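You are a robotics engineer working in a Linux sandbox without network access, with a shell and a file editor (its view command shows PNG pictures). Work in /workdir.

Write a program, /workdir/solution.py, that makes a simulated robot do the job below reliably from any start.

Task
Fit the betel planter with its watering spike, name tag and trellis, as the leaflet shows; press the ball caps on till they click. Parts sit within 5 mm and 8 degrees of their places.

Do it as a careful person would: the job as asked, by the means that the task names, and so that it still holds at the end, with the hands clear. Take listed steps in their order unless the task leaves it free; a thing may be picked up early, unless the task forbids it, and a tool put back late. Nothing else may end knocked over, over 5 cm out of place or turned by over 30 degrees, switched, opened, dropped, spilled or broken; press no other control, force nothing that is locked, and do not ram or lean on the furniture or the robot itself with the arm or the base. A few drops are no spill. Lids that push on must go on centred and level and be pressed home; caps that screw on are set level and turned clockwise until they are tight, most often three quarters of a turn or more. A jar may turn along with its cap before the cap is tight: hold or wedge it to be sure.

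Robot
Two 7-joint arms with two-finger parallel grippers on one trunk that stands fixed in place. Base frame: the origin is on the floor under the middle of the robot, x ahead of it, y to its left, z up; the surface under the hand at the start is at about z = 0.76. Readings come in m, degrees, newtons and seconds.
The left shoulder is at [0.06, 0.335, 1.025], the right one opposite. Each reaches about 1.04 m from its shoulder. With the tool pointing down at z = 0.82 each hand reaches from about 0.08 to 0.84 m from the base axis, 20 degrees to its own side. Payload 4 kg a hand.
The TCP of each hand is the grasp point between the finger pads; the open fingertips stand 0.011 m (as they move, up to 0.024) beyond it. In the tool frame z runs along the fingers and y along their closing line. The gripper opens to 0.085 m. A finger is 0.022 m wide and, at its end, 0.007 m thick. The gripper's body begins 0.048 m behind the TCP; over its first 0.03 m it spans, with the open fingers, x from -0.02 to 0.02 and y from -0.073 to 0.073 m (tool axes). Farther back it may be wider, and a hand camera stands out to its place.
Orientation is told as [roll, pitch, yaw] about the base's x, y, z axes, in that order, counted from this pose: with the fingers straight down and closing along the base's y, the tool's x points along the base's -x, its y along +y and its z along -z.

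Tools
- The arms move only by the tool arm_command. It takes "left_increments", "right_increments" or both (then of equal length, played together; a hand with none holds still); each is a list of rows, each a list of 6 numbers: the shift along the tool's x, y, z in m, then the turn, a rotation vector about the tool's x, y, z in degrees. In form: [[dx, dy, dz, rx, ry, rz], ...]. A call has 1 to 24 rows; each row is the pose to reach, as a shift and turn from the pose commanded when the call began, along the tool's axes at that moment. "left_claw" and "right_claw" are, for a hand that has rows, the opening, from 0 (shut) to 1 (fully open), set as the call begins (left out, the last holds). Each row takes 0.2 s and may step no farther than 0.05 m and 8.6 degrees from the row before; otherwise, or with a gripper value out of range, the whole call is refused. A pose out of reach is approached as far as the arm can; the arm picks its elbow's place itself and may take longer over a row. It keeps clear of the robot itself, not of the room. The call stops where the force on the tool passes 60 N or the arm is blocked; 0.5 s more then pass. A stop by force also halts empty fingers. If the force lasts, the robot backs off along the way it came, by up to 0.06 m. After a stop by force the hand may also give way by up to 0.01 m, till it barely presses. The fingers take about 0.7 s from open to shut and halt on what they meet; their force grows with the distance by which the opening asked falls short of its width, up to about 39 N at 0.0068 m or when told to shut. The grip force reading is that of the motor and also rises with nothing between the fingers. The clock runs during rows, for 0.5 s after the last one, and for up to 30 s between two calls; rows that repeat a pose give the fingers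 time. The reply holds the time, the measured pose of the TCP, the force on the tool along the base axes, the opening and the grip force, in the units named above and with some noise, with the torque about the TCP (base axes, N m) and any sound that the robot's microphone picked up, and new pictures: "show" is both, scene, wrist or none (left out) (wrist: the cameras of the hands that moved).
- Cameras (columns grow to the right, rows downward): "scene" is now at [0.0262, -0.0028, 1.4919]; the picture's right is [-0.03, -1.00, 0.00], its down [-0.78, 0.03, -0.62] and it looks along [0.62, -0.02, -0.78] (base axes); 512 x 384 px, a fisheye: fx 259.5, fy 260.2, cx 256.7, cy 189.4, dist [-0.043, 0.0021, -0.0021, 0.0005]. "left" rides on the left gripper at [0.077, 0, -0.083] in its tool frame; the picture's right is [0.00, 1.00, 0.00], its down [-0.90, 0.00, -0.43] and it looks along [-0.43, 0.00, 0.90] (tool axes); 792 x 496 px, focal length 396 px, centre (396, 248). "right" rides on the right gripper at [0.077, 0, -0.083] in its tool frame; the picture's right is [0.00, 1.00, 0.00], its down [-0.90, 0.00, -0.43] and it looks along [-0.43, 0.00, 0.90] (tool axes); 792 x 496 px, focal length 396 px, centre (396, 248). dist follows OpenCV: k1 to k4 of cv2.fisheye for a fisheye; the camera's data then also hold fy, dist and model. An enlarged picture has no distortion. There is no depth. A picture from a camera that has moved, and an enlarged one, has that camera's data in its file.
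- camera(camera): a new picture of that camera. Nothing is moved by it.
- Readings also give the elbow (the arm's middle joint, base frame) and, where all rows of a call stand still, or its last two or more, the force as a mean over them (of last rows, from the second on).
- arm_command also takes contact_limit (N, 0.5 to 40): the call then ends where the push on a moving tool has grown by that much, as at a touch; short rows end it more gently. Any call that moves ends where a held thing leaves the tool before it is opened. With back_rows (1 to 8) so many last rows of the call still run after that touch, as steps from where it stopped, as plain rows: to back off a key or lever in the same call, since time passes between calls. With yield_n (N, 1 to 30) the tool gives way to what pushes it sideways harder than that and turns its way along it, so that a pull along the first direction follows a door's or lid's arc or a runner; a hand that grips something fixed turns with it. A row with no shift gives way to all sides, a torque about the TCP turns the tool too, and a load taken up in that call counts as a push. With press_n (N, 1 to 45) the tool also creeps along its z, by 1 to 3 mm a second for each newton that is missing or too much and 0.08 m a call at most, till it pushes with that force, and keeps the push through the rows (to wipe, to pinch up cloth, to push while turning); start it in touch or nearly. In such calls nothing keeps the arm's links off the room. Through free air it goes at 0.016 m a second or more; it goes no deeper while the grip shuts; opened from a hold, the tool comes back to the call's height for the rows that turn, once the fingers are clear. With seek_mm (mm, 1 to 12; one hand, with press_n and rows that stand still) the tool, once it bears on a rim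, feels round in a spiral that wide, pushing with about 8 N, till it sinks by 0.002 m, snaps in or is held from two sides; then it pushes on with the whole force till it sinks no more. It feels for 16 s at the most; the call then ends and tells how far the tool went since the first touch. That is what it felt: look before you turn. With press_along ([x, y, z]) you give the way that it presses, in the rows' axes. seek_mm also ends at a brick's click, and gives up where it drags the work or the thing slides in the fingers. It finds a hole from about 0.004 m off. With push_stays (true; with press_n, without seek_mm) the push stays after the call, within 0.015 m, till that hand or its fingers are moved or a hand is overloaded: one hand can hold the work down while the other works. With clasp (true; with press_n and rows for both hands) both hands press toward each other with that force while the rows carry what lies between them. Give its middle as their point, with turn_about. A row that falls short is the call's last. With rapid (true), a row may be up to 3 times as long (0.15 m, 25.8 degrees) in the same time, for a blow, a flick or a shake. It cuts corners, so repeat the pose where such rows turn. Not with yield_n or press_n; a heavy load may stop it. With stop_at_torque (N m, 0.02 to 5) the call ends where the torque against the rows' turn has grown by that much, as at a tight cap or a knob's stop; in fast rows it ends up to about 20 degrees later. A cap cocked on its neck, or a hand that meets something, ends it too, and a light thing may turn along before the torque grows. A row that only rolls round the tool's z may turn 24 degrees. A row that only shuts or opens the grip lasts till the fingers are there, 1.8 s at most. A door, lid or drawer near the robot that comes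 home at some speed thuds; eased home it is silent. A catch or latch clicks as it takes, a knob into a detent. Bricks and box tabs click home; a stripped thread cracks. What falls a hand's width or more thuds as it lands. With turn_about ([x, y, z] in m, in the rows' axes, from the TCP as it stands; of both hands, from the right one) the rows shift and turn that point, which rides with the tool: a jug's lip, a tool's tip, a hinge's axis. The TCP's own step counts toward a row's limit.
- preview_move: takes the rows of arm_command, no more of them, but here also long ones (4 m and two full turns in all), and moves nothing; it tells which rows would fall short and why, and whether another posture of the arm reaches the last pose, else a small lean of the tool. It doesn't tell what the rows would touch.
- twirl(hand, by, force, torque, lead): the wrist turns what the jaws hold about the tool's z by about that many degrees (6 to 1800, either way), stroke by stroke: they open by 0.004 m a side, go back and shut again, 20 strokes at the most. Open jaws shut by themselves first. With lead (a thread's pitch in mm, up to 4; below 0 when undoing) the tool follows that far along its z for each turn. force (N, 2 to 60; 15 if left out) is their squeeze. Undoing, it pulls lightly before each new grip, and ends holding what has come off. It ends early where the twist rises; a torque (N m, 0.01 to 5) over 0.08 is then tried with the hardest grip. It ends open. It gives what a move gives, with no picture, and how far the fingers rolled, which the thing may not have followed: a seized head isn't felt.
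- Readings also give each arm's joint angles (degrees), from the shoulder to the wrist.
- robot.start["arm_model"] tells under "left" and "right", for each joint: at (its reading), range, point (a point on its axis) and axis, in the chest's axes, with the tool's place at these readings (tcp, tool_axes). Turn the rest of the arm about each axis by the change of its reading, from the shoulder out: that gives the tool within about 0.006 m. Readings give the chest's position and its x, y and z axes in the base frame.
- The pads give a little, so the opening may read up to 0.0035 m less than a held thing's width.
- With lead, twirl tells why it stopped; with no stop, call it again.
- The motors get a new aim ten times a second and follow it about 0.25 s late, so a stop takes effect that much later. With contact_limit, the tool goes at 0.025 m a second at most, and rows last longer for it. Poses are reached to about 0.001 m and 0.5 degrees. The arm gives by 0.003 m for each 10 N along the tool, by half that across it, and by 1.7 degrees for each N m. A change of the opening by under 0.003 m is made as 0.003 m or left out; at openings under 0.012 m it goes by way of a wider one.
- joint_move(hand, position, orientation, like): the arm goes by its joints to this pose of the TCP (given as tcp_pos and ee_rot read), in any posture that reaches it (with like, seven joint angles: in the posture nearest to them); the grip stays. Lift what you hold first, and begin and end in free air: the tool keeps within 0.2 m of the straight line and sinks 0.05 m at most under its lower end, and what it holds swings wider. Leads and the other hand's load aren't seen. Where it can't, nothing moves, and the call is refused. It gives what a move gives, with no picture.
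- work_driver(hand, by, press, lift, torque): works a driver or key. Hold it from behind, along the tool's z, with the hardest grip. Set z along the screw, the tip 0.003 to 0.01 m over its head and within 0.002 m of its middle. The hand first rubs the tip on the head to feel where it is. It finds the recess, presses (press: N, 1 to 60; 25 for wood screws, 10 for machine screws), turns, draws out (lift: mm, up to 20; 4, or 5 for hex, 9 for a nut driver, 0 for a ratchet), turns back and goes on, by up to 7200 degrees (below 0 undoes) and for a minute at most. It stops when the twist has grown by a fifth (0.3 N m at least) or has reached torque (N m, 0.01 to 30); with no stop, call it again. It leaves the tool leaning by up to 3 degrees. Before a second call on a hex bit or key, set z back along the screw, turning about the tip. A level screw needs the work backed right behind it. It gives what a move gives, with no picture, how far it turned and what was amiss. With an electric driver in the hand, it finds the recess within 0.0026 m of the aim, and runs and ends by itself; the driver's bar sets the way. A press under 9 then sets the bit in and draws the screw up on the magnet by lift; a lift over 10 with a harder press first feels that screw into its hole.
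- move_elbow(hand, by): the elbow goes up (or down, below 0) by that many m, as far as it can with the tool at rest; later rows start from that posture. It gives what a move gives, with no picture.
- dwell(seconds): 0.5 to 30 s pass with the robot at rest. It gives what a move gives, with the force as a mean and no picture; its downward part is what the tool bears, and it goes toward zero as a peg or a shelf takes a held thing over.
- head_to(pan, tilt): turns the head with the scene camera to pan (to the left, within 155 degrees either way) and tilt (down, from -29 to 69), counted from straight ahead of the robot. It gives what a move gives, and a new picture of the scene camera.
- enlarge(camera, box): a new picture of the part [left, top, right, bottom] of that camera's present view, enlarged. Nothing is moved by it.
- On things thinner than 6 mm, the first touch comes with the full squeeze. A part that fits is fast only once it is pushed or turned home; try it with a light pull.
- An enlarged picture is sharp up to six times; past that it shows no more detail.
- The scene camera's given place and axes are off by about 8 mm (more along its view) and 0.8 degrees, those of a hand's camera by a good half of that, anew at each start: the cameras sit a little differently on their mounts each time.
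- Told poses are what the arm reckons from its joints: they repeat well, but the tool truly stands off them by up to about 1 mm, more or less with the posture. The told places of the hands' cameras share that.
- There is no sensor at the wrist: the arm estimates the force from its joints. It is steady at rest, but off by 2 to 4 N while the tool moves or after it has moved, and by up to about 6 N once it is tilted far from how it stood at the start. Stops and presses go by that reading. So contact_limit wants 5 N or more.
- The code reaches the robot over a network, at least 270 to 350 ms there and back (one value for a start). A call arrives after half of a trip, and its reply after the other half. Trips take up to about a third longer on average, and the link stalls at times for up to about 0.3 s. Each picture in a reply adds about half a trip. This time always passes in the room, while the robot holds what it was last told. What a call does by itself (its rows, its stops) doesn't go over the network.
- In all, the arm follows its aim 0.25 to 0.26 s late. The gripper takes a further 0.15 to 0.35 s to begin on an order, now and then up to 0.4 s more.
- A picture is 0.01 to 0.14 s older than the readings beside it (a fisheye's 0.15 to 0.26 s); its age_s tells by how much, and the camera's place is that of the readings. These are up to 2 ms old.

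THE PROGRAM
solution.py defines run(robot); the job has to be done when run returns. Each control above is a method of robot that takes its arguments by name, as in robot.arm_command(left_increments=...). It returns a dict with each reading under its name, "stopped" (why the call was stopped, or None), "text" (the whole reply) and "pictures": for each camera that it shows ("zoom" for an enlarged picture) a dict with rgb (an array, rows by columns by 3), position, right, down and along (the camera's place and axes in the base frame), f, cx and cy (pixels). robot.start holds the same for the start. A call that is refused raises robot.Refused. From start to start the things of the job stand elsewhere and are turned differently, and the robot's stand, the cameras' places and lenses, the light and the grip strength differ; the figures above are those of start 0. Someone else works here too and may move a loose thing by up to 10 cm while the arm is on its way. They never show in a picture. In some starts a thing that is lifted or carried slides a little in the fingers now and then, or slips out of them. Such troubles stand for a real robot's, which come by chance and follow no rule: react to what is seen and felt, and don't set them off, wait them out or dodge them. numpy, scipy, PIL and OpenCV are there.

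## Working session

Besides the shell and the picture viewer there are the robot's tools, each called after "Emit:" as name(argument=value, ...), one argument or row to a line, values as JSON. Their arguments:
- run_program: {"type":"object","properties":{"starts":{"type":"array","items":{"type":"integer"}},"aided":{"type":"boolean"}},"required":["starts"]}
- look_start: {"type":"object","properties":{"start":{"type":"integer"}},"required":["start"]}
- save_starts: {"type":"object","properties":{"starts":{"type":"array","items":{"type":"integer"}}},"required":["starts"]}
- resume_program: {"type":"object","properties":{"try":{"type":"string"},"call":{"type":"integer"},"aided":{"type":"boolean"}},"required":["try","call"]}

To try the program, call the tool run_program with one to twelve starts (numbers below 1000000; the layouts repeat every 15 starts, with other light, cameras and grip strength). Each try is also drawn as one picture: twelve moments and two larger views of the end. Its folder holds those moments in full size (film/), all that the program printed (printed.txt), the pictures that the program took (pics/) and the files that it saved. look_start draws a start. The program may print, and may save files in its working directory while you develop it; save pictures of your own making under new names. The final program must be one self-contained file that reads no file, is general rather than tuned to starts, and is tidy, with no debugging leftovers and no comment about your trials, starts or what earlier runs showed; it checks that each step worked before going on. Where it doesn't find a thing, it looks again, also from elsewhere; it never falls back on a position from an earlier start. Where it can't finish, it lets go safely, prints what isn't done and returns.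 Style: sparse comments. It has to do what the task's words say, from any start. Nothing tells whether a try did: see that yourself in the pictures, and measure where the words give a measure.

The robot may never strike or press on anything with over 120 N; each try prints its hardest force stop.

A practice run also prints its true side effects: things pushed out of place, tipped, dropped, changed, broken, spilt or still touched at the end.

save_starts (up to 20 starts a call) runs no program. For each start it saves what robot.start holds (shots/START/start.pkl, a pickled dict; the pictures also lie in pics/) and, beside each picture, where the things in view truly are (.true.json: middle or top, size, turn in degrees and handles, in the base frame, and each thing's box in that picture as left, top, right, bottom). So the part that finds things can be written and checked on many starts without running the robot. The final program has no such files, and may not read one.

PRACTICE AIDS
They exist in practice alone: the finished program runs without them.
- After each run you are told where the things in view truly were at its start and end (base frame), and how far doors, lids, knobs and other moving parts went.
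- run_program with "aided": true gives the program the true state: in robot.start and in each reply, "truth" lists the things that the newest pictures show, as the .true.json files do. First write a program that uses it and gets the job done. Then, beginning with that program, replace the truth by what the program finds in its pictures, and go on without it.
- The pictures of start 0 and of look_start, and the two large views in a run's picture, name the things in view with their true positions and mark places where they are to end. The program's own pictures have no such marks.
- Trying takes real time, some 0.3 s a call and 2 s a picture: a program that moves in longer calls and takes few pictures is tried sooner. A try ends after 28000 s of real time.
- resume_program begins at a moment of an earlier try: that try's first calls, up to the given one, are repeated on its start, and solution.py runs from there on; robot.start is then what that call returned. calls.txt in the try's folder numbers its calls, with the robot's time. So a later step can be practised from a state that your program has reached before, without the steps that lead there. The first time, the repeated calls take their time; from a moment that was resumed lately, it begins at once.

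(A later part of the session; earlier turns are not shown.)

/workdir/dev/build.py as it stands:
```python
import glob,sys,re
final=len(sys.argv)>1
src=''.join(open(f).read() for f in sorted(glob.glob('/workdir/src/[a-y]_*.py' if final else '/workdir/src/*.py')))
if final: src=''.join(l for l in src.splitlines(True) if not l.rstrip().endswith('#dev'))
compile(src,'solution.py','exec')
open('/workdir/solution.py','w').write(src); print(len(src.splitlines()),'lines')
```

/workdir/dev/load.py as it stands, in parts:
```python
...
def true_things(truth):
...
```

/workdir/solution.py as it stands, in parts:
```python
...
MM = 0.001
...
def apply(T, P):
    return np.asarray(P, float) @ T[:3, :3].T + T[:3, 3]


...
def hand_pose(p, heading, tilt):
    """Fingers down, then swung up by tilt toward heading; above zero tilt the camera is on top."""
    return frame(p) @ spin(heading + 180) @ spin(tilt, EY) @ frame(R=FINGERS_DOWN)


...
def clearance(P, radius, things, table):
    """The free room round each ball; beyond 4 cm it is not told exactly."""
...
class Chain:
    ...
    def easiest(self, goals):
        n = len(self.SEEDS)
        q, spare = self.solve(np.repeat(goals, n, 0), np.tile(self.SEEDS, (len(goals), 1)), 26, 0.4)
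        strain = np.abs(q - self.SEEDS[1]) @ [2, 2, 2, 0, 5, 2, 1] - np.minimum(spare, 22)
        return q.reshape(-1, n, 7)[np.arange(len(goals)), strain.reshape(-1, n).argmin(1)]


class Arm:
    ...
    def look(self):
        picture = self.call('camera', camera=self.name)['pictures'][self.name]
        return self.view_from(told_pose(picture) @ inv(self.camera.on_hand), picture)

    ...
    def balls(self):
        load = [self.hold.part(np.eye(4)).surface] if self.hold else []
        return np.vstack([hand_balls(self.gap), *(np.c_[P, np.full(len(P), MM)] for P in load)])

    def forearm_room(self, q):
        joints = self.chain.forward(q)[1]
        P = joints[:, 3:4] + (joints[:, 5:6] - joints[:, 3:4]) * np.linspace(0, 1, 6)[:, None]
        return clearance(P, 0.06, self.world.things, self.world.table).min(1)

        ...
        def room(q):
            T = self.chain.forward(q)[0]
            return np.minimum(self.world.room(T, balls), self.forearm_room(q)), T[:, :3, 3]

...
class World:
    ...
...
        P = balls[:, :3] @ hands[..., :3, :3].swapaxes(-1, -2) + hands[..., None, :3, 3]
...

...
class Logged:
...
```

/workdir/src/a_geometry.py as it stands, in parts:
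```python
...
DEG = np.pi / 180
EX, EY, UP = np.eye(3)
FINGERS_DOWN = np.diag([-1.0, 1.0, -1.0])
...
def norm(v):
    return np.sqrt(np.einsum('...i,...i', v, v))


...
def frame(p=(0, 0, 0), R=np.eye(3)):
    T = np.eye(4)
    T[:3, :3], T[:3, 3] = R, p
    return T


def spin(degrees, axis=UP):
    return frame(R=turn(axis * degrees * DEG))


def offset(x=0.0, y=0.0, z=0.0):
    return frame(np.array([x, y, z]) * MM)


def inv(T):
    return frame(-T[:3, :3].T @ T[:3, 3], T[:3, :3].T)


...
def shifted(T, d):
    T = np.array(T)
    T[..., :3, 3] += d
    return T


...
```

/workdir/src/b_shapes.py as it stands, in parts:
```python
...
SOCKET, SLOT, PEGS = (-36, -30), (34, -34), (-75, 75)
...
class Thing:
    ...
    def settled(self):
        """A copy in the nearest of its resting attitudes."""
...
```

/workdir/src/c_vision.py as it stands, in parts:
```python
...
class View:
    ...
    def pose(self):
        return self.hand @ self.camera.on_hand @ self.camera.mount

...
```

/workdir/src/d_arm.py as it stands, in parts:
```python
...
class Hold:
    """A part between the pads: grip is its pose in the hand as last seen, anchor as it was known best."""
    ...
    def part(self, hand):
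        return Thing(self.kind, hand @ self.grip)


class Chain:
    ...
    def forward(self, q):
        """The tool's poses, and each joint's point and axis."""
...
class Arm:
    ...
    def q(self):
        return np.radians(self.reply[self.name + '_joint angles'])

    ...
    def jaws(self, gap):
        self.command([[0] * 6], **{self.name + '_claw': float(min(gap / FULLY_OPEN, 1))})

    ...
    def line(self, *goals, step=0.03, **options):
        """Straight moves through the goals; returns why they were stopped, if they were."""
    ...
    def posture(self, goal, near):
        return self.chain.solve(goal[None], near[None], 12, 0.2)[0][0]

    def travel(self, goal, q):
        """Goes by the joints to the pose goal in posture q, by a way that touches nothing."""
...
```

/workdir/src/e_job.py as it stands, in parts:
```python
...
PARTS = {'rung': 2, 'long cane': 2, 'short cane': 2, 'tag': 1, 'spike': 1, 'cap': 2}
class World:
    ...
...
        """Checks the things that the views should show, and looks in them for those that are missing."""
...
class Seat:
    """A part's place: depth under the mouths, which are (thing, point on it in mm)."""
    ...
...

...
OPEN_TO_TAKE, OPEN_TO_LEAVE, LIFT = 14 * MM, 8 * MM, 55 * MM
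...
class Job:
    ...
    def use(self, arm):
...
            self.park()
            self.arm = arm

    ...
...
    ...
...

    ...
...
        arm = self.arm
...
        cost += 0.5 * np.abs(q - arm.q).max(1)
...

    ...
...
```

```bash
            + [(0, 0, -z, 50) for z in (165, 210, 255)] + [(-42, 0, -z, 28) for z in (92, 122)]
            + [(80, y, -85, 29) for y in (-8, 8)] + [(50, 0, -105, 22)] + [(56, y, -140, 35) for y in (-24, 24)])
    return np.vstack([*map(finger_balls, gaps), np.array(body) * MM])


'''
open(b,'w').write(s)
EOF
cat > src/e_job.py <<'EOF'
# ---------------------------------------------------------------- the table

PARTS = {'rung': 2, 'long cane': 2, 'short cane': 2, 'tag': 1, 'spike': 1, 'cap': 2}


class World:
    """What is known of the table. keep_out holds spaces that the arms avoid but that hide nothing."""

    def __init__(self):
        self.table = 0.76
        self.fixed, self.loose, self.mounted = {}, [], []
        self.keep_out = {'unknown': Thing('unknown', frame((0.38, 0, self.table)))}

    @property
    def solids(self):
        return [*self.fixed.values(), *self.loose, *self.mounted]

    @property
    def things(self):
        return [*self.solids, *self.keep_out.values()]

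    def room(self, hands, balls, ignoring=None):
        P = balls[:, :3] @ hands[..., :3, :3].swapaxes(-1, -2) + hands[..., None, :3, 3]
        return clearance(P, balls[:, 3], [t for t in self.things if t is not ignoring], self.table).min(-1)

    def put_planter(self, pose):
        if 'planter' not in self.fixed:
            self.fixed.update(planter=Thing('planter', pose), plant=Thing('plant', pose))
        change = pose @ inv(self.fixed['planter'].pose)
        for thing in (self.fixed['planter'], self.fixed['plant'], *self.mounted):
            thing.pose = change @ thing.pose

    def find(self, kind, views, count=1):
        levels = [self.table + {'planter': 0, 'rack': 0, 'rung': 14}.get(kind, 5) * MM]
        others = [thing for thing in self.solids if thing.kind != kind or kind in PARTS]
        found = find(kind, views, others, self.table, levels, count, lambda p: 0.33 < p[0] < 1 and abs(p[1]) < 0.85)
        if kind in PARTS and len(found) < count:
            planter = self.fixed['planter']
            found += find(kind, views, others + found, self.table, [self.table + 78 * MM], count - len(found),
                          lambda p: norm(p - planter.centre) < 0.14)
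        log('find', kind, *[f'{t.support:.2f} {(t.centre / MM).round(1)} t{np.arccos(t.pose[2, 2].clip(-1, 1)) / DEG:.0f} {t.resting}' for t in found])  #dev
        return found

    def gone(self, thing, views):
        """True if the views should show the thing and do not."""
        if sum(len(view.outline(thing, self.solids)[0]) for view in views) < 40:
            return False
        others = [other for other in self.solids if other is not thing]
        support = fit(Thing(thing.kind, thing.pose), views, others, (2, 2, 2, 1, 1, 2), reach=3 * MM)
        if support < 0.55: log('gone?', thing.kind, support)  #dev
        return support < 0.45

    def take_stock(self, views, in_hand=None):
        """Checks the things that the views should show, and looks in them for those that are missing."""
        if 'planter' not in self.fixed or self.gone(self.fixed['planter'], views):
            for planter in self.find('planter', views):
                self.put_planter(planter.pose)
        if 'planter' not in self.fixed:
            return
        if 'rack' not in self.fixed or self.gone(self.fixed['rack'], views):
            self.fixed.update(('rack', rack) for rack in self.find('rack', views))
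        self.loose = [part for part in self.loose if not self.gone(part, views)]
        for kind, count in PARTS.items():
            missing = count - sum(part.kind == kind for part in self.loose + self.mounted) - (kind == in_hand)
            if missing > 0:
                self.loose += self.find(kind, views, missing)
        canes = [[part.pose[:3, 3] for part in self.loose if part.kind == kind and part.pose[2, 2] > 0.98]
                 for kind in ('long cane', 'short cane')]
        if len(canes[0]) == len(canes[1]) == 2:
            back, front = np.mean(canes, 1)
            heading = spin(np.arctan2(*(back - front)[1::-1]) / DEG - 90)
            self.fixed['stand'] = Thing('stand', frame((*(back + front)[:2] / 2, self.table)) @ heading
                                        @ offset(*-np.mean(STAND_PEGS, 0)))

    def free_spots(self, radius):
        """Level places in easy reach with that much free room round them."""
        ring = np.array([spin(a)[:3, 0] * r for a in range(0, 360, 20) for r in np.linspace(0, radius, 6)])
        for x, y in itertools.product((0.58, 0.54, 0.62, 0.66), np.arange(-0.4, 0.41, 0.04)):
            for level in (self.table, self.table + 8 * MM):
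                P = ring + (x, y, level)
                borne = clearance(P - 2 * MM * UP, 0, self.solids, self.table).max() < 0
                if borne and clearance(P + 6 * MM * UP, 0, self.things, self.table).min() > 5 * MM:
                    yield np.array([x, y, level])


class Seat:
    """A part's place: depth under the mouths, which are (thing, point on it in mm)."""

    def __init__(self, kind, depth, *mouths):
        self.kind, self.depth, self.mouths = kind, depth * MM, mouths
        self.part, self.clicked = Thing(kind, self.pose), False

    @property
    def entries(self):
        return np.array([apply(thing.pose, np.array(point) * MM) for thing, point in self.mouths])

    @property
    def pose(self):
        entries = self.entries
        along = entries[1] - entries[0] if len(entries) == 2 else self.mouths[0][0].pose[:3, 0]
        return frame(entries.mean(0) - UP * self.depth) @ spin(np.arctan2(along[1], along[0]) / DEG)

    @property
    def poses(self):
        return self.pose @ turns(self.kind)

    def misfit(self, pose):
        """How far a part in that pose is above its place and beside it, at its worst foot."""
        feet = apply(pose, [(x * MM, 0, 0) for x in (PEGS if self.kind == 'rung' else [0])])
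        d = feet[:, None] - (self.entries - UP * self.depth)
        return d[..., 2].mean(1).max(), norm(d[..., :2]).min(1).max()


class Layby:
    """A spot where a part is laid down, in any of its low resting attitudes, to be taken again."""

    depth = 0.0

    def __init__(self, kind, spot):
        shape, self.poses = SHAPES[kind], []
        for (roll, tilt, yaws), sign in itertools.product(LOOKS[kind][1], (1, -1)):
            height = -((shape.corners - shape.centre) @ resting_axes(roll, tilt, 0)[2]).min()
            if height < 0.02 and tilt < 100 and yaws and (sign > 0 or roll or tilt):
                self.poses += [frame(spot + UP * (height + 1.5 * MM), resting_axes(roll * sign, tilt * sign, yaw))
                               @ frame(-shape.centre) for yaw in range(0, 360, 30)]
        self.poses = np.array(self.poses)


# ---------------------------------------------------------------- the job

# Per kind, the ways to grip it: the place between the pads (closing along its y), the width in mm, and a cost.
GRIPS = {
    'spike': [(offset(z=56), 36, 0), (offset(z=21), 15.6, 3)],
    'tag': [(offset(x, 0, z), 4, (abs(x) + z - 67) / 25) for x in (0, -10, 10) for z in (67, 74)]
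           + [(offset(z=66) @ spin(90), 46, 4)],
    'long cane': [(offset(z=99), 17, 0), (offset(z=60), 17, 2)],
    'short cane': [(offset(z=60), 17, 0)],
    'rung': [(offset(x, 0, 4), 22, abs(x) / 25) for x in (0, -40, 40)],
    'cap': [(offset(z=20.5), 22.6, 0)],
}
# How far in mm the fingertips reach past that place, how far it lies off the pads' middle, and a cost.
BITES = [(12, 0, 0), (8, 0, 0.3), (6, 5, 0.7), (6, -5, 0.7), (5, 0, 1), (2.5, 0, 2.5), (1, 0, 4)]
OPEN_TO_TAKE, OPEN_TO_LEAVE, LIFT = 14 * MM, 8 * MM, 55 * MM
# Shifts in mm with which a part is tried again when it has met a rim.
NUDGES = [(0, 0), (0, 0), (0, 0.8), (0, -0.8), (1.5, 0), (-1.5, 0), (0, 1.7), (0, -1.7), (3, 0), (-3, 0)]

Plan = collections.namedtuple('Plan', 'cost arm part pose hand width q')


def grasps(kind):
    """(cost, the hand's pose on the part, the width between the pads), the best first."""
    found = []
    for (place, width, cost), tilt, (past, off, shallow) in itertools.product(GRIPS[kind], range(-180, 180, 15), BITES):
        if past > 4 or not SHAPES[kind].round.all():
            hidden_foot = 'cane' in kind and 28 < tilt < 58
            hand = place @ hand_pose((0, 0, 0), 0, tilt) @ offset(off, 0, past - finger_reach(width * MM) / MM)
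            found.append((cost + shallow + hidden_foot + abs(tilt - 5) / 35, hand, width * MM))
    return sorted(found, key=lambda grasp: grasp[0])


class Job:
    def __init__(self, robot):
        self.world = World()
        self.left, self.right = self.arms = [Arm(robot, name, self.world) for name in ('left', 'right')]
        self.arm, self.seats, self.doubt = self.right, [], None

    # ------------------------------------------------------------ looking

    def park(self):
        side = self.arm.chain.side
        if not self.arm.visit([hand_pose((0.3, 0.58 * side, self.world.table + 0.34), 55 * side, 5)]):
            raise NoWay(f'the {self.arm.name} arm cannot be moved aside')

    def use(self, arm):
        if arm is not self.arm:
            self.park()
            self.arm = arm

    def tour(self, arm):
        self.use(arm)
        arm.jaws(FULLY_OPEN)
        side, views = arm.chain.side, []
        for x, y, z, heading, tilt in ((0.52, 0.47, 0.33, 70, 5), (0.62, 0.42, 0.33, 0, 25), (0.55, 0.28, 0.3, -15, 55),
                                       (0.62, 0.1, 0.33, 0, 25), (0.6, 0.2, 0.3, -80, 5)):
            goals = [hand_pose((x, y * side, self.world.table + z + up), heading * side, tilt) for up in (0, 0.07, 0.13)]
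            if arm.visit(goals, np.arange(3)):
                views.append(arm.look())
        return views

    def survey(self):
        world, views = self.world, []
        for arm in self.arms:
            views += self.tour(arm)
            arm.camera.white = white_balance([view for view in views if view.camera is arm.camera])
        pairs = common_marks(views)
        world.table = calibrate([arm.camera for arm in self.arms], pairs, world.table)
        world.take_stock(views)
        for y in (0, 0.25, -0.25):
            if 'planter' not in world.fixed:
                world.take_stock(self.look_at(np.array([0.68, y, world.table]), 0.45))
        if 'planter' not in world.fixed:
            raise Failed('the planter is not to be seen')
        planter = world.fixed['planter'].pose[:3, 3]
        leaflet = leaflet_pose(pairs, world.table, planter[0] + 0.12)
        if leaflet is None:
            leaflet = frame(planter + 0.16 * EX) @ spin(25, EY)
        log('leaflet', leaflet[:3, 3], leaflet[:3, 0])  #dev
        world.keep_out = {'leaflet': Thing('leaflet', leaflet),
                          'clutter': Thing('clutter', frame((max(leaflet[0, 3] + 0.12, 0.95), 0, world.table)))}

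    def look_at(self, point, distance):
        """Pictures of a point from three sides."""
        arm, views = self.arm, []
        if not arm.hold and arm.gap < 0.04:
            arm.jaws(0.05)
        towards = np.arctan2(point[1] - 0.33 * arm.chain.side, point[0]) / DEG
        for heading, tilt in ((-30, 40), (0, 12), (30, 40)):
            goals, penalty = [], []
            for turned, tilted, farther in itertools.product((0, -25, 25), (0, 15, 30), (0, 0.08, 0.16)):
                hand = hand_pose(point, towards + heading + turned, tilt + tilted)
                camera = hand @ arm.camera.on_hand
                goals.append(shifted(hand, point - camera[:3, 3] - (distance + farther) * camera[:3, 2]))
                penalty.append(abs(turned) / 25 + tilted / 15 + farther / 0.08)
            if arm.visit(goals, np.array(penalty)):
                views.append(arm.look())
        return views

    def sights(self, marks, hover, q):
        """For each (thing, point), a pose left and one right of hover from which the camera sees it well."""
        arm, side, chosen = self.arm, hover[:3, 1], []
        shifts = np.array([s * side + ahead * cross(side, UP) + up * UP for s in (-0.035, 0.035)
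                           for ahead in np.arange(-0.12, 0.13, 0.04) for up in (0, 0.04)])
        way = np.stack([shifted(np.tile(hover, (len(shifts), 1, 1)), shifts * s) for s in (1, 0.8, 0.6, 0.4, 0.2)], 1)
        room = self.world.room(way, arm.balls)
        postures, spare = arm.chain.solve(way[:, 0], np.tile(q, (len(way), 1)), 12, 0.2)
        usable = np.flatnonzero((room.min(1) > 2 * MM) & (room[:, 0] > 6 * MM) & (spare > 3))
        for thing, point in marks:
            worth = np.zeros(len(shifts))
            for i in usable:
                P = arm.view_from(way[i, 0]).outline(thing, self.world.solids, [GREEN] if arm.hold else None)[0]
                worth[i] = (norm(P - point) < 0.022).sum() / (1 + (norm(shifts[i]) / (0.14 if arm.hold else 0.07)) ** 2)
            for half in np.split(np.arange(len(shifts)), 2):
                if worth[half].max() > 3:
                    chosen.append(half[worth[half].argmax()])
        log('sights', *[(shifts[i] / MM).round() for i in chosen])  #dev
        return [(way[i, 0], postures[i]) for i in dict.fromkeys(chosen)] or [(hover, q)]

    def look_round(self, marks, hover, q):
        """Goes toward hover and takes pictures of the marks from beside it."""
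        arm, views = self.arm, []
        for pose, posture in self.sights(marks, hover, arm.posture(hover, q)):
            if views:
                arm.move(hover, pose)
            else:
                arm.travel(pose, posture)
            views.append(self.look_held() if arm.hold else arm.look())
        return views

    def look_held(self):
        """A picture, from which the part's pose in the hand is renewed."""
        if not self.holding():
            raise Failed('the part slipped out')
        hold, view = self.arm.hold, self.arm.look()
        view.held = []

        def fitted(grip, *stages):
            part = Thing(hold.kind, view.hand @ grip)
            supports = [fit(part, [view], self.world.solids, slack, view.hand[:3, :3], reach * MM) for slack, reach in stages]
            return supports[-1], inv(view.hand) @ part.pose

        support, hold.grip = fitted(hold.anchor, ((0.25, 1.5, 0.25, 1, 0.25, 1), 3))
        log('in hand', support, (hold.grip - hold.anchor)[:3, 3] / MM, rotvec(hold.grip[:3, :3] @ hold.anchor[:3, :3].T) / DEG)  #dev
        if support < 0.72:
            pads, down = offset(z=12), -view.hand[2, :3]
            slid = [fitted(frame(down * sunk) @ pads @ spin(tipped, EY) @ inv(pads) @ hold.anchor,
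                           ((3, 1.5, 3, 1, 4, 1), 6), ((0.5, 0.5, 0.5, 0.5, 0.5, 0.5), 2))
                    for tipped in (0, -10, 10, -22, 22) for sunk in (0, 7 * MM)]
            best, grip = max(slid, key=lambda s: s[0] - angle(s[1], hold.anchor) / 200)
            if best > max(support + 0.08, 0.4):
                log('SLID', best, (grip - hold.anchor)[:3, 3] / MM, rotvec(grip[:3, :3] @ hold.anchor[:3, :3].T) / DEG)  #dev
                hold.grip = hold.anchor = grip
        view.held = [hold.part(view.hand)]
        shot(view, view.held, self.world.solids, 'held')  #dev
        return view

    def check(self, seat, views):
        """Looks for the part at its seat; True if it sits there. One that is hung up there counts as loose."""
        world, found = self.world, []
        world.mounted = [part for part in world.mounted if part is not seat.part]
        for high in np.arange(0, seat.depth + 5 * MM, 9 * MM):
            part = Thing(seat.kind, shifted(seat.pose, UP * high))
            fit(part, views, world.solids, (2, 2, 3, 2, 2, 2))
            found.append((fit(part, views, world.solids, (1, 1, 1, 1, 1, 1), reach=2 * MM) - high * 2, part))
        support, part = max(found, key=lambda f: f[0])
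        high, aside = seat.misfit(part.pose)
        log('SEATED', seat.kind, support, high / MM, aside / MM)  #dev
        for view in views: shot(view, [part], world.solids, 'seated')  #dev
        if support > 0.4 and abs(high) < 4 * MM and aside < 4 * MM:
            seat.part.pose = seat.pose
            world.mounted.append(seat.part)
            return True
        if support > 0.5 and len(views) > 1:
            world.loose.append(part)
        seat.clicked = False
        return False

    def clear_up(self, seat):
        """Looks again where something was not as expected, and everywhere if the part is still missing."""
        world, doubt = self.world, self.doubt
        world.keep_out['seat'] = Thing(seat.kind, seat.pose)
        try:
            if doubt is not None and norm((doubt - seat.part.centre)[:2]) < 0.15 and not self.arm.hold:
                self.check(seat, self.look_at(world.keep_out['seat'].centre, 0.3))
            if doubt is not None and seat.part not in world.mounted:
                views = self.look_at(np.r_[doubt[:2], world.table + 0.03], 0.38)
                world.take_stock(views, self.arm.hold and seat.kind)
            self.doubt = None
            for arm in sorted(self.arms, key=lambda arm: arm is not self.arm):
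                if self.missing(seat):
                    world.take_stock(self.tour(arm))
        finally:
            del world.keep_out['seat']
        if self.missing(seat):
            raise Failed(f'no loose {seat.kind} is to be seen')

    def missing(self, seat):
        world = self.world
        return not (self.arm.hold or seat.part in world.mounted or any(part.kind == seat.kind for part in world.loose))

    # ------------------------------------------------------------ taking

    def placings(self, arm, target, grip, width, part=None):
        """The hand's poses that put a part into each pose of the target, with their costs and postures."""
        hands = target.poses @ inv(grip)
        way = ways(hands, (0, 0.02, 0.05), target.depth * np.array([0.5, 1, 1]) + [0, 0.005, 0.03])
        return hands, *arm.postures(way, self.world.room(way, hand_balls(width, width + OPEN_TO_LEAVE), part).min(1))

    def plan(self, part, target):
        """The easiest way to take the part so that it can be put into the target; None if there is none."""
        world, best, poses = self.world, None, part.pose @ turns(part.kind)
        options = [(cost + 8 * max(-part.centre[1] * arm.chain.side, 0), arm, hand, width)
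                   for cost, hand, width in grasps(part.kind) for arm in self.arms]
        for cost, arm, hand, width in sorted(options, key=lambda option: option[0]):
            if best and cost + 0.8 > best.cost:
                break
            hands = poses @ hand
            room = world.room(hands, hand_balls(width), part)
            way, free = ways(hands, (0, 0.015, 0.035, 0.06, 0.1), (0.025, LIFT)), room > 0
            if not free.any():
                continue
            room[free] = np.minimum(room[free], world.room(way[free], hand_balls(width + OPEN_TO_TAKE)).min(1))
            taking, q = arm.postures(way, room)
            if np.isfinite(taking).any():
                _, placing, q_there = self.placings(arm, target, inv(hand), width, part)
                total = cost + (taking + 0.2 * np.abs(q - arm.q).max(1))[:, None] + placing
                total = (total + 0.4 * np.abs(q[:, None] - q_there).max(2)).min(1)
                if total.min() < (best.cost if best else np.inf):
                    best = Plan(total.min(), arm, part, poses[total.argmin()], hand, width, q[total.argmin()])
        return best

    def take(self, plan):
        world, (_, arm, part, part.pose, hand, width, q) = self.world, plan
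        log('PLAN', part.kind, plan.cost, arm.name, 'tilt', np.arctan2(hand[0, 2] + hand[1, 2], -hand[2, 2]) / DEG, 'at', (hand[:3, 3] / MM).round(), 'tool', (part.pose @ hand)[:3, 2])  #dev
        self.use(arm)
        arm.jaws(width + OPEN_TO_TAKE)
        above, expected, lean = part.pose @ hand @ offset(z=-100), part.centre, 0.02 if part.resting else 2
        views = self.look_round([(part, (part.pose @ hand @ offset(z=12))[:3, 3])], above, q)
        self.doubt = expected
        world.loose.remove(part)
        support = fit(part, views, world.solids, (4, 4, 2, lean, lean, 4))
        log('before taking', support, (part.centre - expected) / MM)  #dev
        for view in views: shot(view, [part], world.solids, 'take')  #dev
        if support > 0.4 and norm(part.centre - expected) < 8 * MM:
            arm.move(above, part.pose @ hand @ offset(z=-55))
            views.append(arm.look())
            fit(part, views, world.solids, (1, 1, 1, lean, lean, 2), reach=3 * MM)
            support = fit(Thing(part.kind, part.pose), views[-1:], world.solids, (0.2,) * 6, reach=2 * MM)
            log('before taking', support, (part.centre - expected) / MM)  #dev
            shot(views[-1], [part], world.solids, 'take')  #dev
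        if support < 0.4 or norm(part.centre - expected) > 8 * MM:
            raise Failed(f'the {part.kind} is not where it was')
        goal = part.pose @ hand
        arm.line(goal, step=5 * MM, contact_limit=8)
        if norm((arm.pose - goal)[:3, 3]) < 3 * MM:
            arm.jaws(0)
        log('gap', arm.gap / MM, width / MM)  #dev
        if abs(arm.gap - width) > min(3 * MM, width / 2):
            arm.jaws(width + OPEN_TO_TAKE)
            arm.line(goal @ offset(z=-80))
            raise Failed(f'the {part.kind} was not caught')
        arm.hold, self.doubt = Hold(part.kind, inv(arm.pose) @ part.pose, width), None
        arm.move(shifted(goal, UP * LIFT), step=0.012)

    def laybys(self, kind, near):
        for margin in (0.05, 0.02):
            spots = sorted(self.world.free_spots(SHAPES[kind].radius + margin), key=lambda spot: norm(spot - near))
            yield from (Layby(kind, spot) for spot in spots[:4:3])

    def fetch(self, seat):
        """Takes a part for the seat; one that lies awkwardly is only laid down better."""
        parts = [part for part in self.world.loose if part.kind == seat.kind]
        parts.sort(key=lambda part: norm(part.centre - seat.pose[:3, 3]))
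        for part in parts:
            if plan := self.plan(part, seat):
                return self.take(plan)
        for part in parts:
            for layby in self.laybys(part.kind, part.centre):
                if plan := self.plan(part, layby):
                    self.take(plan)
                    return self.lay_down([layby])
        self.doubt = parts[0].centre
        raise NoWay(f'the {seat.kind} cannot be reached')

    # ------------------------------------------------------------ placing

    def holding(self):
        arm = self.arm
        if arm.hold and arm.gap < arm.hold.width - min(4 * MM, arm.hold.width / 2):
            log('DROPPED', arm.gap / MM)  #dev
            arm.hold, self.doubt = None, arm.pose[:3, 3]
        return arm.hold is not None

    def release(self):
        arm = self.arm
        width, arm.hold = arm.hold.width, None
        arm.jaws(width + OPEN_TO_LEAVE)
        arm.move(arm.aim @ offset(z=-50), step=0.015)

    def easiest_placing(self, target):
        """Which of the target's poses the held part is best put into, and the posture; None if there is none."""
        arm = self.arm
        _, cost, q = self.placings(arm, target, arm.hold.grip, arm.hold.width)
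        cost += 0.5 * np.abs(q - arm.q).max(1)
        return (cost.argmin(), q[cost.argmin()]) if np.isfinite(cost.min()) else None

    def lay_down(self, laybys=()):
        arm = self.arm
        self.look_held()
        for layby in itertools.chain(laybys, self.laybys(arm.hold.kind, arm.pose[:3, 3])):
            if placing := self.easiest_placing(layby):
                goal = layby.poses[placing[0]] @ inv(arm.hold.grip)
                above = shifted(goal, 0.03 * UP)
                log('LAY DOWN', goal[:3, 3], layby.poses[placing[0]][:3, 2])  #dev
                arm.travel(above, arm.posture(above, placing[1]))
                arm.line(goal, step=4 * MM, contact_limit=8)
                self.doubt = goal[:3, 3]
                return self.release()
        raise NoWay(f'the {arm.hold.kind} cannot be laid down')

    def measure(self, seat, views):
        """Renews the poses of the things that bear the seat."""
        world = self.world
        for thing, _ in seat.mouths:
            seen, others = Thing(thing.kind, thing.pose), [t for t in world.solids if t is not thing]
            if thing.kind == 'planter':
                fit(seen, views, others, (5, 5, 2, 0.2, 0.2, 3), reach=7 * MM)
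                support = fit(seen, views, others, (1.5, 1.5, 1.5, 0.1, 0.1, 1), reach=2 * MM, only=[GREEN])
            else:
                fit(seen, views, others, (4, 4, 1, 1, 1, 1), reach=7 * MM)
                support = fit(seen, views, others, (1, 1, 0.5, 0.5, 0.5, 1), reach=2 * MM)
            log('measure', thing.kind, support, (seen.centre - thing.centre) / MM, rotvec(seen.pose[:3, :3] @ thing.pose[:3, :3].T) / DEG)  #dev
            for view in views: shot(view, [seen], others, 'target')  #dev
            if support < 0.4:
                self.doubt = world.fixed['planter'].centre
                raise Failed(f'the {thing.kind} is not where it was')
            if thing.kind == 'planter':
                world.put_planter(seen.pose)
            else:
                thing.pose = seen.pose

    def insert(self, seat, nudge):
        """Aims the held part at its seat and lowers it; True if it went in."""
        arm = self.arm
        self.look_held()
        placing = self.easiest_placing(seat)
        if not placing:
            raise NoWay(f'the {seat.kind} cannot be brought to its place')

        def above(height):
            return shifted(seat.poses[placing[0]] @ offset(*nudge) @ inv(arm.hold.grip), UP * height)

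        log('place', above(0)[:3, 2], nudge)  #dev
        marks = [(thing, entry) for (thing, _), entry in zip(seat.mouths, seat.entries)]
        self.measure(seat, self.look_round(marks, above(seat.depth + 0.018), placing[1]))
        arm.move(above(seat.depth + 0.018), above(seat.depth + 0.005))
        self.look_held()
        arm.sounds = ''
        arm.line(above(seat.depth + 0.003), above(1.5 * MM if seat.kind == 'cap' else -MM), step=4 * MM, contact_limit=8)
        high, aside = seat.misfit(self.look_held().held[0].pose)
        log('INSERT', seat.kind, 'high', high / MM, 'aside', aside / MM, (arm.pose - above(0))[:3, 3] / MM)  #dev
        if seat.depth - high > min(0.55 * seat.depth, 0.014) and aside < 4 * MM:
            return True
        arm.move(shifted(arm.aim, UP * (seat.depth + 0.018 - min(high, seat.depth))), step=0.01)
        return False

    def place(self, seat):
        arm = self.arm
        if not any(self.insert(seat, nudge) for nudge in NUDGES):
            raise NoWay(f'the {seat.kind} does not go in')
        self.doubt = seat.pose[:3, 3]
        self.release()
        seat.clicked = 'snap' in arm.sounds
        if not self.check(seat, [arm.look()]):
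            raise Failed(f'the {seat.kind} does not sit in its place')
        self.doubt = None

    def press(self, seat):
        """Presses the cap from above with shut fingers, harder each time, till it snaps on."""
        world, options = self.world, []
        tilts, headings = np.array(list(itertools.product((0, 15, 30, 45, 60, 75), range(-180, 180, 20)))).T
        # A tilted hand presses with the lower edge of its fingertips.
        hands = np.array([hand_pose((0, 0, 32.5 * MM), heading, tilt) @ offset(min(tilt / 3, 10), 0, -finger_reach(0) / MM)
                          for tilt, heading in zip(tilts, headings)])
        way = ways(shifted(hands, seat.pose[:3, 3]), (), (0, 0.02, 0.04))
        for arm in self.arms:
            cost, q = arm.postures(way, world.room(way, hand_balls(0), seat.part).min(1))
            cost += tilts / 15 + 0.3 * np.abs(q - arm.q).max(1) + (arm is not self.arm)
            options.append((cost.min(), arm, cost.argmin(), q[cost.argmin()]))
        cost, arm, best, q = min(options, key=lambda option: option[0])
        log('PRESS', arm.name, cost, tilts[best], headings[best])  #dev
        if np.isinf(cost):
            raise NoWay('the cap cannot be reached from above')
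        self.use(arm)
        arm.jaws(0)
        arm.travel(way[best, -1], arm.posture(way[best, -1], q))
        self.doubt = seat.pose[:3, 3]
        if not self.check(seat, [arm.look()]):
            raise Failed('the cap is not on its pin')
        arm.move(shifted(way[best, 0], 3 * MM * UP), step=0.01)
        arm.sounds = ''
        for force in (10, 16, 22, 28, 34, 40, 45):
            if 'snap' not in arm.sounds:
                arm.press_down(force)
                log('press', force, (arm.pose - way[best, 0])[:3, 3] / MM, rotvec(arm.pose[:3, :3] @ way[best, 0][:3, :3].T) / DEG, arm.reply[arm.name + '_force'])  #dev
        arm.move(shifted(way[best, 0], 5 * MM * UP), step=2 * MM)
        arm.move(way[best, -1], step=0.01)
        seat.clicked = 'snap' in arm.sounds
        if not self.check(seat, [arm.look()]) or not seat.clicked:
            raise Failed('the cap did not click')
        self.doubt = None

    # ------------------------------------------------------------ the whole

    def done(self, seat):
        return seat.part in self.world.mounted and (seat.clicked or seat.kind != 'cap')

    def mount(self, seat):
        trouble = None
        for _ in range(10):
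            try:
                if self.holding() and isinstance(trouble, NoWay):
                    trouble = self.lay_down()
                if self.doubt is not None or self.missing(seat):
                    self.clear_up(seat)
                if not self.holding() and seat.part not in self.world.mounted:
                    self.fetch(seat)
                if self.holding():
                    self.place(seat)
                if seat.part in self.world.mounted and not self.done(seat):
                    self.press(seat)
            except Failed as failure:
                log('FAILED', failure)  #dev
                trouble = failure
            if self.done(seat):
                return
        raise trouble or Failed(f'the {seat.kind} cannot be taken the right way')

    def assemble(self):
        world = self.world
        self.survey()
        planter = world.fixed['planter']
        far_first = sorted(PEGS, key=lambda x: -x * planter.pose[0, 0])
        lower = [Seat('long cane', 25, (planter, (x, 0, 115))) for x in far_first]
        joints = [(seat.part, (0, 0, 143)) for seat in lower]
        upper = [Seat('short cane', 25, joint) for joint in joints]
        tips = [(seat.part, (0, 0, 89)) for seat in upper]
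        self.seats = [Seat('spike', 35, (planter, (*SOCKET, 80))), Seat('tag', 40.5, (planter, (*SLOT, 80.5))),
                      *lower, Seat('rung', 33, *joints), *upper, Seat('rung', 19, *tips),
                      *(Seat('cap', 11, tip) for tip in tips)]
        for seat in self.seats:
            self.mount(seat)
        views = self.look_at(planter.pose[:3, 3] + 0.16 * UP, 0.4)
        for seat in self.seats:
            if world.gone(seat.part, views):
                self.doubt = seat.part.centre
                self.mount(seat)

    def finish(self):
        """Puts down what is still held and takes the hand away."""
        with contextlib.suppress(Failed):
            if self.holding():
                self.lay_down()
        with contextlib.suppress(Failed):
            if self.holding():
                self.arm.line(shifted(self.arm.aim, -0.4 * UP), step=5 * MM, contact_limit=6)
                self.release()
        with contextlib.suppress(Failed):
            self.park()


def run(robot):
    robot = Logged(robot)  #dev
    job = Job(robot)
    try:
        job.assemble()
        print('DONE', robot.time)  #dev
    except Failed as failure:
        left = [seat.kind for seat in job.seats if not job.done(seat)]
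        print(f'Not finished: {failure}. Not fitted: {", ".join(left) or "all parts"}.')
    job.finish()
EOF
sed -i 's/^import contextlib$/import collections\nimport contextlib/' src/a_geometry.py
python dev/build.py; ls shots | head -20; ls shots/0 shots/0/pics; python - <<'EOF'
import json,glob
d=json.load(open(glob.glob('/workdir/shots/2/pics/*scene.true.json')[0])); print(type(d)); print(d if isinstance(d,list) and 0 else str(d)[:600])
EOF
```

```text
1506 lines
0
1
10
11
12
13
14
2
3
4
5
6
7
8
9
shots/0:
pics
start.pkl

shots/0/pics:
000_left.json
000_left.png
000_left.true.json
000_right.json
000_right.png
000_right.true.json
000_scene.json
000_scene.png
000_scene.true.json
<class 'dict'>
{'time_s': 0.0, 'things': [{'name': 'betel planter', 'centre': [0.707, 0.144, 0.854], 'size': [0.21, 0.12, 0.187], 'yaw': -68.0, 'tilt': 0, 'foot_top_z': [0.76, 0.947], 'box': [200, 178, 261, 234]}, {'name': 'long cane', 'centre': [0.735, 0.539, 0.839], 'size': [0.017, 0.017, 0.143], 'yaw': -91.0, 'tilt': 0, 'foot_top_z': [0.768, 0.911], 'box': [135, 182, 147, 208]}, {'name': 'rung', 'centre': [0.611, -0.179, 0.782], 'size': [0.19, 0.022, 0.008], 'yaw': -85.0, 'tilt': 0, 'foot_top_z': [0.778, 0.786], 'box': [291, 232, 342, 242]}, {'name': 'short cane', 'centre': [0.645, 0.54, 0.812], 'size': [
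```

```bash
cd /workdir && cat > dev/offline.py <<'EOF'
import json
exec(open('/workdir/dev/load.py').read())
class Mock:
    class Refused(Exception): pass
    def __init__(s,n): s.start=pickle.load(open(f'/workdir/shots/{n}/start.pkl','rb'))
def setq(arm,q):
    T=arm.chain.forward(q[None])[0][0]; arm.reply=dict(arm.reply); arm.reply[arm.name+'_joint angles']=list(q/DEG); arm.reply[arm.name+'_tcp_pos']=T[:3,3]
    arm.reply[arm.name+'_ee_rot']=Rotation.from_matrix(T[:3,:3]@FINGERS_DOWN).as_euler('xyz',degrees=True); arm.aim=T
Arm.hop=lambda s,goal,q:setq(s,q)
def _line(s,*goals,**k):
    for g in goals: setq(s,s.posture(g,s.q))
Arm.line=_line
def _jaws(s,g): s.reply=dict(s.reply); s.reply[s.name+'_finger_gap']=g
Arm.jaws=_jaws
def build(n):
    truth={}
    for f in glob.glob(f'/workdir/shots/{n}/pics/*.true.json'):
        for t in json.load(open(f))['things']: truth[(t['name'],tuple(t['centre']))]=t
    truth=list(truth.values()); job=Job(Mock(n)); w=job.world
    for t in true_things(truth):
        if t.kind in PARTS: t.settled(); w.loose.append(t)
        else: w.fixed[t.kind]=t
    w.gone=lambda *a:False; w.find=lambda *a:[]; w.take_stock([])
    p=w.fixed['planter'].pose[:3,3]
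    w.keep_out={'leaflet':Thing('leaflet',frame(p+0.18*EX)@spin(30,EY)),'clutter':Thing('clutter',frame((max(p[0]+.3,.95),0,.76)))}
    for a in job.arms: setq(a,np.radians([-58,1,-13,95,1,78,-10]))
    planter=w.fixed['planter']
    far_first = sorted(PEGS, key=lambda x: -x * planter.pose[0, 0])
    lower = [Seat('long cane', 25, (planter, (x, 0, 115))) for x in far_first]
    joints = [(seat.part, (0, 0, 143)) for seat in lower]
    upper = [Seat('short cane', 25, joint) for joint in joints]
    tips = [(seat.part, (0, 0, 89)) for seat in upper]
    job.seats = [Seat('spike', 35, (planter, (*SOCKET, 80))), Seat('tag', 40.5, (planter, (*SLOT, 80.5))),*lower, Seat('rung', 33, *joints), *upper, Seat('rung', 19, *tips),*(Seat('cap', 11, tip) for tip in tips)]
    return job
def sim(job,seat):
    w=job.world; t0=time.time(); msg=''
    for attempt in range(3):
        parts=sorted([p for p in w.loose if p.kind==seat.kind],key=lambda p:norm(p.centre-seat.pose[:3,3])); target=seat
        plan=next(filter(None,(job.plan(p,seat) for p in parts)),None)
        if not plan:
            plan,target=next(((pl,l) for p in parts for l in job.laybys(p.kind,p.centre) if (pl:=job.plan(p,l))),(None,None))
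            if not plan: return msg+'NO PLAN'
        _,arm,part,part.pose,hand,width,q=plan
        msg+=f"{arm.name[0]} c{plan.cost:.1f} t{np.arctan2(hand[0,2]+hand[1,2],-hand[2,2])/DEG:.0f}"
        job.use(arm); arm.jaws(width+OPEN_TO_TAKE); above=part.pose@hand@offset(z=-100)
        S=job.sights([(part,(part.pose@hand@offset(z=12))[:3,3])],above,arm.posture(above,q)); arm.travel(*S[0]); msg+=f' s{len(S)}'
        w.loose.remove(part); arm.jaws(width); arm.line(above,part.pose@hand); arm.hold=Hold(part.kind,inv(hand),width); arm.line(shifted(arm.aim,UP*LIFT))
        pl=job.easiest_placing(target)
        if not pl: return msg+' NO PLACING'
        hover=shifted(target.poses[pl[0]]@hand,UP*(target.depth+.018))
        if target is seat:
            S=job.sights([(t,e) for (t,_),e in zip(seat.mouths,seat.entries)],hover,arm.posture(hover,pl[1])); arm.travel(*S[0]); msg+=f'{len(S)}'
        else: arm.travel(hover,arm.posture(hover,pl[1]))
        arm.line(hover,target.poses[pl[0]]@hand); arm.hold=None; arm.jaws(width+OPEN_TO_LEAVE); arm.line(arm.aim@offset(z=-50))
        if target is seat: break
        part.pose=target.poses[pl[0]]; part=part.settled(); w.loose.append(part); msg+=f' LAID t{np.arccos(part.pose[2,2])/DEG:.0f} '
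    seat.part.pose=seat.pose; w.mounted.append(seat.part)
    if seat.kind=='cap':
        global log
        out=[]; log=lambda *a: out.append(a) if a[0]=='PRESS' else None
        job.check=lambda *a:True; Arm.look=lambda s:None
        def pd(s,f): s.sounds='snap'
        Arm.press_down=pd
        job.press(seat); msg+=f' P{out[0][1][0]}{out[0][3]}'; log=lambda *a:None
    return msg+f' {time.time()-t0:.0f}s'
if __name__=='__main__':
  for n in map(int,sys.argv[1:]):
    job=build(n); pl=job.world.fixed['planter'].pose; out=[]
    for seat in job.seats:
        try: out.append(seat.kind[:5]+':'+sim(job,seat))
        except Failed as f: out.append(seat.kind[:5]+':FAILED '+str(f)); job.arm.hold=None; job.world.mounted.append(seat.part)
    print(n,pl[:2,3],round(np.arctan2(pl[1,0],pl[0,0])/DEG),' | '.join(out),flush=True)
EOF
export OMP_NUM_THREADS=1; (timeout 550 python dev/offline.py 0 1 2 3 4 5 6 7 > /tmp/o1.txt 2>&1 &) ; timeout 550 python dev/offline.py 8 9 10 11 12 13 14 > /tmp/o2.txt 2>&1; sleep 20; cat /tmp/o1.txt /tmp/o2.txt
```

```text
src:775: UserWarning: Gimbal lock detected. Setting third angle to zero since it is not possible to uniquely determine all angles.
src:776: UserWarning: Gimbal lock detected. Setting third angle to zero since it is not possible to uniquely determine all angles.
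/workdir/dev/offline.py:54: UserWarning: Gimbal lock detected. Setting third angle to zero since it is not possible to uniquely determine all angles.
  arm.line(hover,target.poses[pl[0]]@hand); arm.hold=None; arm.jaws(width+OPEN_TO_LEAVE); arm.line(arm.aim@offset(z=-50))
0 [ 0.61 -0.05] -61 spike:r c1.1 t0 s22 1s | tag:r c2.2 t15 s22 3s | long :l c1.8 t-30 s22 3s | long :l c0.7 t0 s22 1s | rung:r c1.9 t0 s22 1s | short:l c2.0 t-30 s22 3s | short:l c0.9 t15 s22 1s | rung:r c4.7 t45 s23 2s | cap:l c4.9 t-90 s22 Pr15 8s | cap:l c4.7 t90 s22 Pl15 4s
1 [0.65 0.05] 134 spike:l c7.6 t60 s22 13s | tag:l c5.6 t45 s22 20s | long :l c1.6 t15 s22 1s | long :l c0.6 t0 s22 0s | rung:l c4.3 t30 s24 3s | short:l c1.9 t-30 s22 3s | short:l c1.0 t15 s22 1s | rung:l c4.1 t15 s24 2s | cap:l c4.5 t60 s22 Pl30 8s | cap:l c6.7 t150 s2 LAID t96 l c4.3 t90 s22 Pl15 11s
2 [0.71 0.14] -68 spike:r c4.4 t60 s22 5s | tag:r c5.3 t30 s22 14s | long :l c1.3 t15 s22 1s | long :l c0.7 t15 s22 1s | rung:l c3.9 t30 s24 4s | short:l c1.6 t-30 s22 2s | short:l c1.0 t15 s22 1s | rung:l c2.8 t30 s24 2s | cap:l c5.1 t90 s22 Pl30 3s | cap:NO PLAN
3 [0.76 0.03] -17 spike:r c1.4 t30 s22 2s | tag:r c6.2 t45 s22 16s | long :l c2.4 t-45 s22 3s | long :l c0.9 t15 s22 1s | rung:r c4.1 t45 s24 4s | short:l c2.6 t60 s22 5s | short:l c1.8 t-30 s22 2s | rung:r c4.3 t45 s24 3s | cap:l c4.6 t60 s22 Pl45 4s | cap:l c4.7 t90 s22 Pl30 4s
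4 [0.63 0.06] -150 spike:r c2.3 t30 s22 6s | tag:r c2.0 t30 s22 2s | long :l c0.8 t15 s22 1s | long :l c0.7 t15 s22 1s | rung:r c2.4 t15 s24 1s | short:l c1.5 t15 s22 1s | short:l c0.9 t15 s22 1s | rung:r c2.8 t30 s24 2s | cap:l c4.0 t-45 s22 Pl30 3s | cap:l c5.0 t-90 s22 Pl15 5s
5 [0.71 0.11] 34 spike:r c1.7 t30 s22 3s | tag:NO PLAN | long :l c1.7 t-30 s22 3s | long :l c0.8 t15 s22 1s | rung:r c2.8 t30 s24 2s | short:l c1.9 t-30 s22 3s | short:l c1.1 t15 s22 1s | rung:r c3.3 t45 s24 2s | cap:l c4.6 t90 s22 Pl30 4s | cap:l c4.8 t90 s22 Pl15 4s
6 [0.66 0.16] -16 spike:l c1.1 t0 s22 1s | tag:r c5.5 t30 s22 17s | long :l c0.8 t15 s22 1s | long :l c0.7 t15 s22 1s | rung:l c3.1 t15 s24 2s | short:l c1.8 t-30 s22 2s | short:l c1.0 t0 s22 0s | rung:l c3.0 t15 s24 2s | cap:l c4.5 t-45 s22 Pl30 3s | cap:l c4.8 t60 s22 Pl15 3s
7 [0.6  0.06] -139 spike:r c1.5 t30 s22 2s | tag:r c2.1 t30 s22 3s | long :l c0.8 t15 s22 1s | long :FAILED the left arm has no free way | rung:r c2.2 t15 s24 1s | short:l c0.9 t15 s22 1s | short:l c0.9 t15 s22 1s | rung:r c2.5 t15 s24 2s | cap:l c4.9 t90 s22 Pl15 5s | cap:l c3.5 t45 s22 Pl15 3s
src:776: UserWarning: Gimbal lock detected. Setting third angle to zero since it is not possible to uniquely determine all angles.
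/workdir/dev/offline.py:54: UserWarning: Gimbal lock detected. Setting third angle to zero since it is not possible to uniquely determine all angles.
  arm.line(hover,target.poses[pl[0]]@hand); arm.hold=None; arm.jaws(width+OPEN_TO_LEAVE); arm.line(arm.aim@offset(z=-50))
8 [0.59 0.  ] -35 spike:r c1.0 t0 s22 1s | tag:r c2.5 t15 s21 4s | long :l c1.0 t15 s22 1s | long :l c0.7 t0 s22 1s | rung:r c1.9 t15 s24 1s | short:l c1.9 t-30 s22 3s | short:l c1.0 t15 s22 1s | rung:r c2.5 t30 s24 1s | cap:l c4.1 t-45 s22 Pl30 3s | cap:l c4.7 t90 s22 Pl15 3s
9 [0.71 0.05] 0 spike:r c1.4 t-15 s22 1s | tag:r c7.2 t45 s21 26s | long :l c1.8 t-30 s22 2s | long :l c0.9 t15 s22 1s | rung:r c2.7 t30 s24 2s | short:l c2.2 t-45 s22 3s | short:l c0.9 t15 s22 1s | rung:r c3.1 t45 s24 2s | cap:l c4.9 t105 s21 Pl45 4s | cap:l c4.5 t-45 s22 Pl15 3s
10 [0.65 0.  ] 39 spike:r c1.6 t0 s22 1s | tag:NO PLAN | long :l c1.0 t15 s22 1s | long :l c0.9 t15 s22 1s | rung:r c2.2 t15 s24 1s | short:l c1.9 t-30 s22 2s | short:l c1.1 t15 s22 1s | rung:r c1.9 t30 s24 1s | cap:l c4.0 t-45 s22 Pl30 3s | cap:l c4.3 t-45 s22 Pr15 4s
src:775: UserWarning: Gimbal lock detected. Setting third angle to zero since it is not possible to uniquely determine all angles.
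11 [0.67 0.14] 127 spike:l c3.7 t30 s21 18s | tag:l c3.6 t45 s22 11s | long :l c0.9 t15 s22 1s | long :l c0.6 t0 s22 1s | rung:l c2.8 t15 s24 2s | short:l c1.8 t-30 s22 2s | short:l c1.0 t15 s22 1s | rung:l c3.0 t15 s24 2s | cap:FAILED the left arm has no free way | cap:l c4.6 t90 s22 Pl15 4s
12 [0.66 0.08] 18 spike:r c3.3 t45 s22 3s | tag:NO PLAN | long :l c1.0 t15 s22 1s | long :FAILED the left arm has no free way | rung:r c2.8 t30 s24 2s | short:l c1.9 t-30 s22 2s | short:l c0.9 t15 s22 1s | rung:r c2.7 t30 s24 3s | cap:l c4.6 t90 s22 Pl30 3s | cap:l c4.6 t90 s22 Pl15 4s
13 [0.65 0.16] -20 spike:r c1.3 t15 s22 1s | tag:r c5.7 t30 s22 21s | long :l c0.8 t15 s22 1s | long :NO PLAN | rung:l c3.3 t15 s24 2s | short:l c1.8 t-30 s22 2s | short:l c0.9 t0 s22 0s | rung:l c3.1 t15 s24 2s | cap:l c2.9 t-45 s22 Pl30 2s | cap:l c9.1 t-120 s22 Pl0 5s
14 [0.66 0.15] -93 spike:r c1.4 t30 s22 2s | tag:r c2.0 t30 s22 2s | long :l c0.8 t0 s22 1s | long :FAILED the left arm has no free way | rung:r c3.0 t45 s24 2s | short:l c0.8 t15 s22 1s | short:l c0.9 t15 s22 1s | rung:r c2.7 t45 s24 2s | cap:l c5.6 t105 s21 Pl15 2s | cap:l c5.0 t-90 s22 Pl15 4s
```

```bash
cd /workdir && cat > dev/o2.py <<'EOF'
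import warnings; warnings.simplefilter('ignore')
exec(open('/workdir/dev/offline.py').read().split("if __name__")[0])
job=build(13); print([(p.kind,p.centre) for p in job.world.loose if 'cane' in p.kind])
job=build(7); w=job.world
_route=Arm.route
def route(s,goal):
    try: return _route(s,goal)
    except NoWay:
        q=np.array([s.q,goal]); T=s.chain.forward(q)[0]; print('NOWAY',(q/DEG).round(),T[:,:3,3],w.room(T,s.balls),s.forearm_room(q),s.hold and s.hold.kind)
        for t in w.things: print(t.kind,[clearance(apply(x,s.balls[:,:3]),s.balls[:,3],[t],0).min().round(4) for x in T],end='; ')
        raise
Arm.route=route
for seat in job.seats[:4]:
    try: print(sim(job,seat))
    except Failed as f: print(f)
for n in (2,):
    job=build(n); print([(p.centre,p.pose[:3,2]) for p in job.world.loose if p.kind=='cap'], job.world.fixed['stand'].pose[:3,3])
EOF
python dev/o2.py 2>&1 | cut -c1-900
cat > dev/t4.py <<'EOF'


def run(robot):
    robot = Logged(robot)
    job = Job(robot)
    job.world.keep_out = {}
    t = [t for t in robot.start['truth'] if 'planter' in t['name']][0]
    P = frame((*t['centre'][:2], 0.76)) @ spin(t['yaw'])
    arm = job.right
    arm.jaws(0)
    for x, y, z in ((26, 13, 150), (0, 20, 165), (-25, 10, 135)):
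        goal = hand_pose(apply(P, np.array([x, y, z]) * MM), t['yaw'] + 90 - 180, 0) @ offset(z=-24.5)
        top = shifted(goal, UP * 0.07)
        q = arm.chain.easiest(top[None])[0]
        arm.travel(top, q)
        s = arm.line(goal, step=2 * MM, contact_limit=5)
        print(x, y, z, s and s[:40], (arm.pose - goal)[:3, 3] / MM, arm.reply['right_force'])
        arm.look()
        arm.line(top)
EOF
python dev/build.py && cat dev/t4.py >> solution.py
```

```text
[('short cane', array([0.6 , 0.54, 0.81])), ('long cane', array([0.7 , 0.47, 0.84])), ('short cane', array([0.61, 0.46, 0.81]))]
r c1.5 t30 s22 2s
r c2.1 t30 s22 2s
l c0.8 t15 s22 1s
NOWAY [[-20.  49. -16.  53.  12.  79. -16.]
 [ 26.  51. -24.  37.  19.  94.  24.]] [[ 0.66  0.48  0.93]
 [ 0.59 -0.01  1.  ]] [0.03 0.02] [0.32 0.42] long cane
planter [np.float64(0.8215), np.float64(0.0443)]; plant [np.float64(0.8215), np.float64(0.0216)]; rack [np.float64(0.8215), np.float64(0.892)]; stand [np.float64(0.0317), np.float64(0.892)]; rung [np.float64(0.8215), np.float64(0.892)]; short cane [np.float64(0.0716), np.float64(0.892)]; rung [np.float64(0.8215), np.float64(0.892)]; short cane [np.float64(0.8215), np.float64(0.892)]; cap [np.float64(0.8215), np.float64(0.892)]; cap [np.float64(0.8215), np.float64(0.892)]; spike [np.float64(0.8215), np.float64(0.892)]; tag [np.float64(0.8215), np.float64(0.892)]; long cane [np.float64(0.8215), np.float64(0.892)]; leaflet [np.float64(0.8215), np.float64(0.2156)]; clutter [np.float64(0.1846), np.float64(0.3017)]; the left arm has no free way
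[(array([0.62, 0.59, 0.78]), array([-0.05,  0.99, -0.1 ]))] [0.67 0.45 0.76]
1506 lines
```

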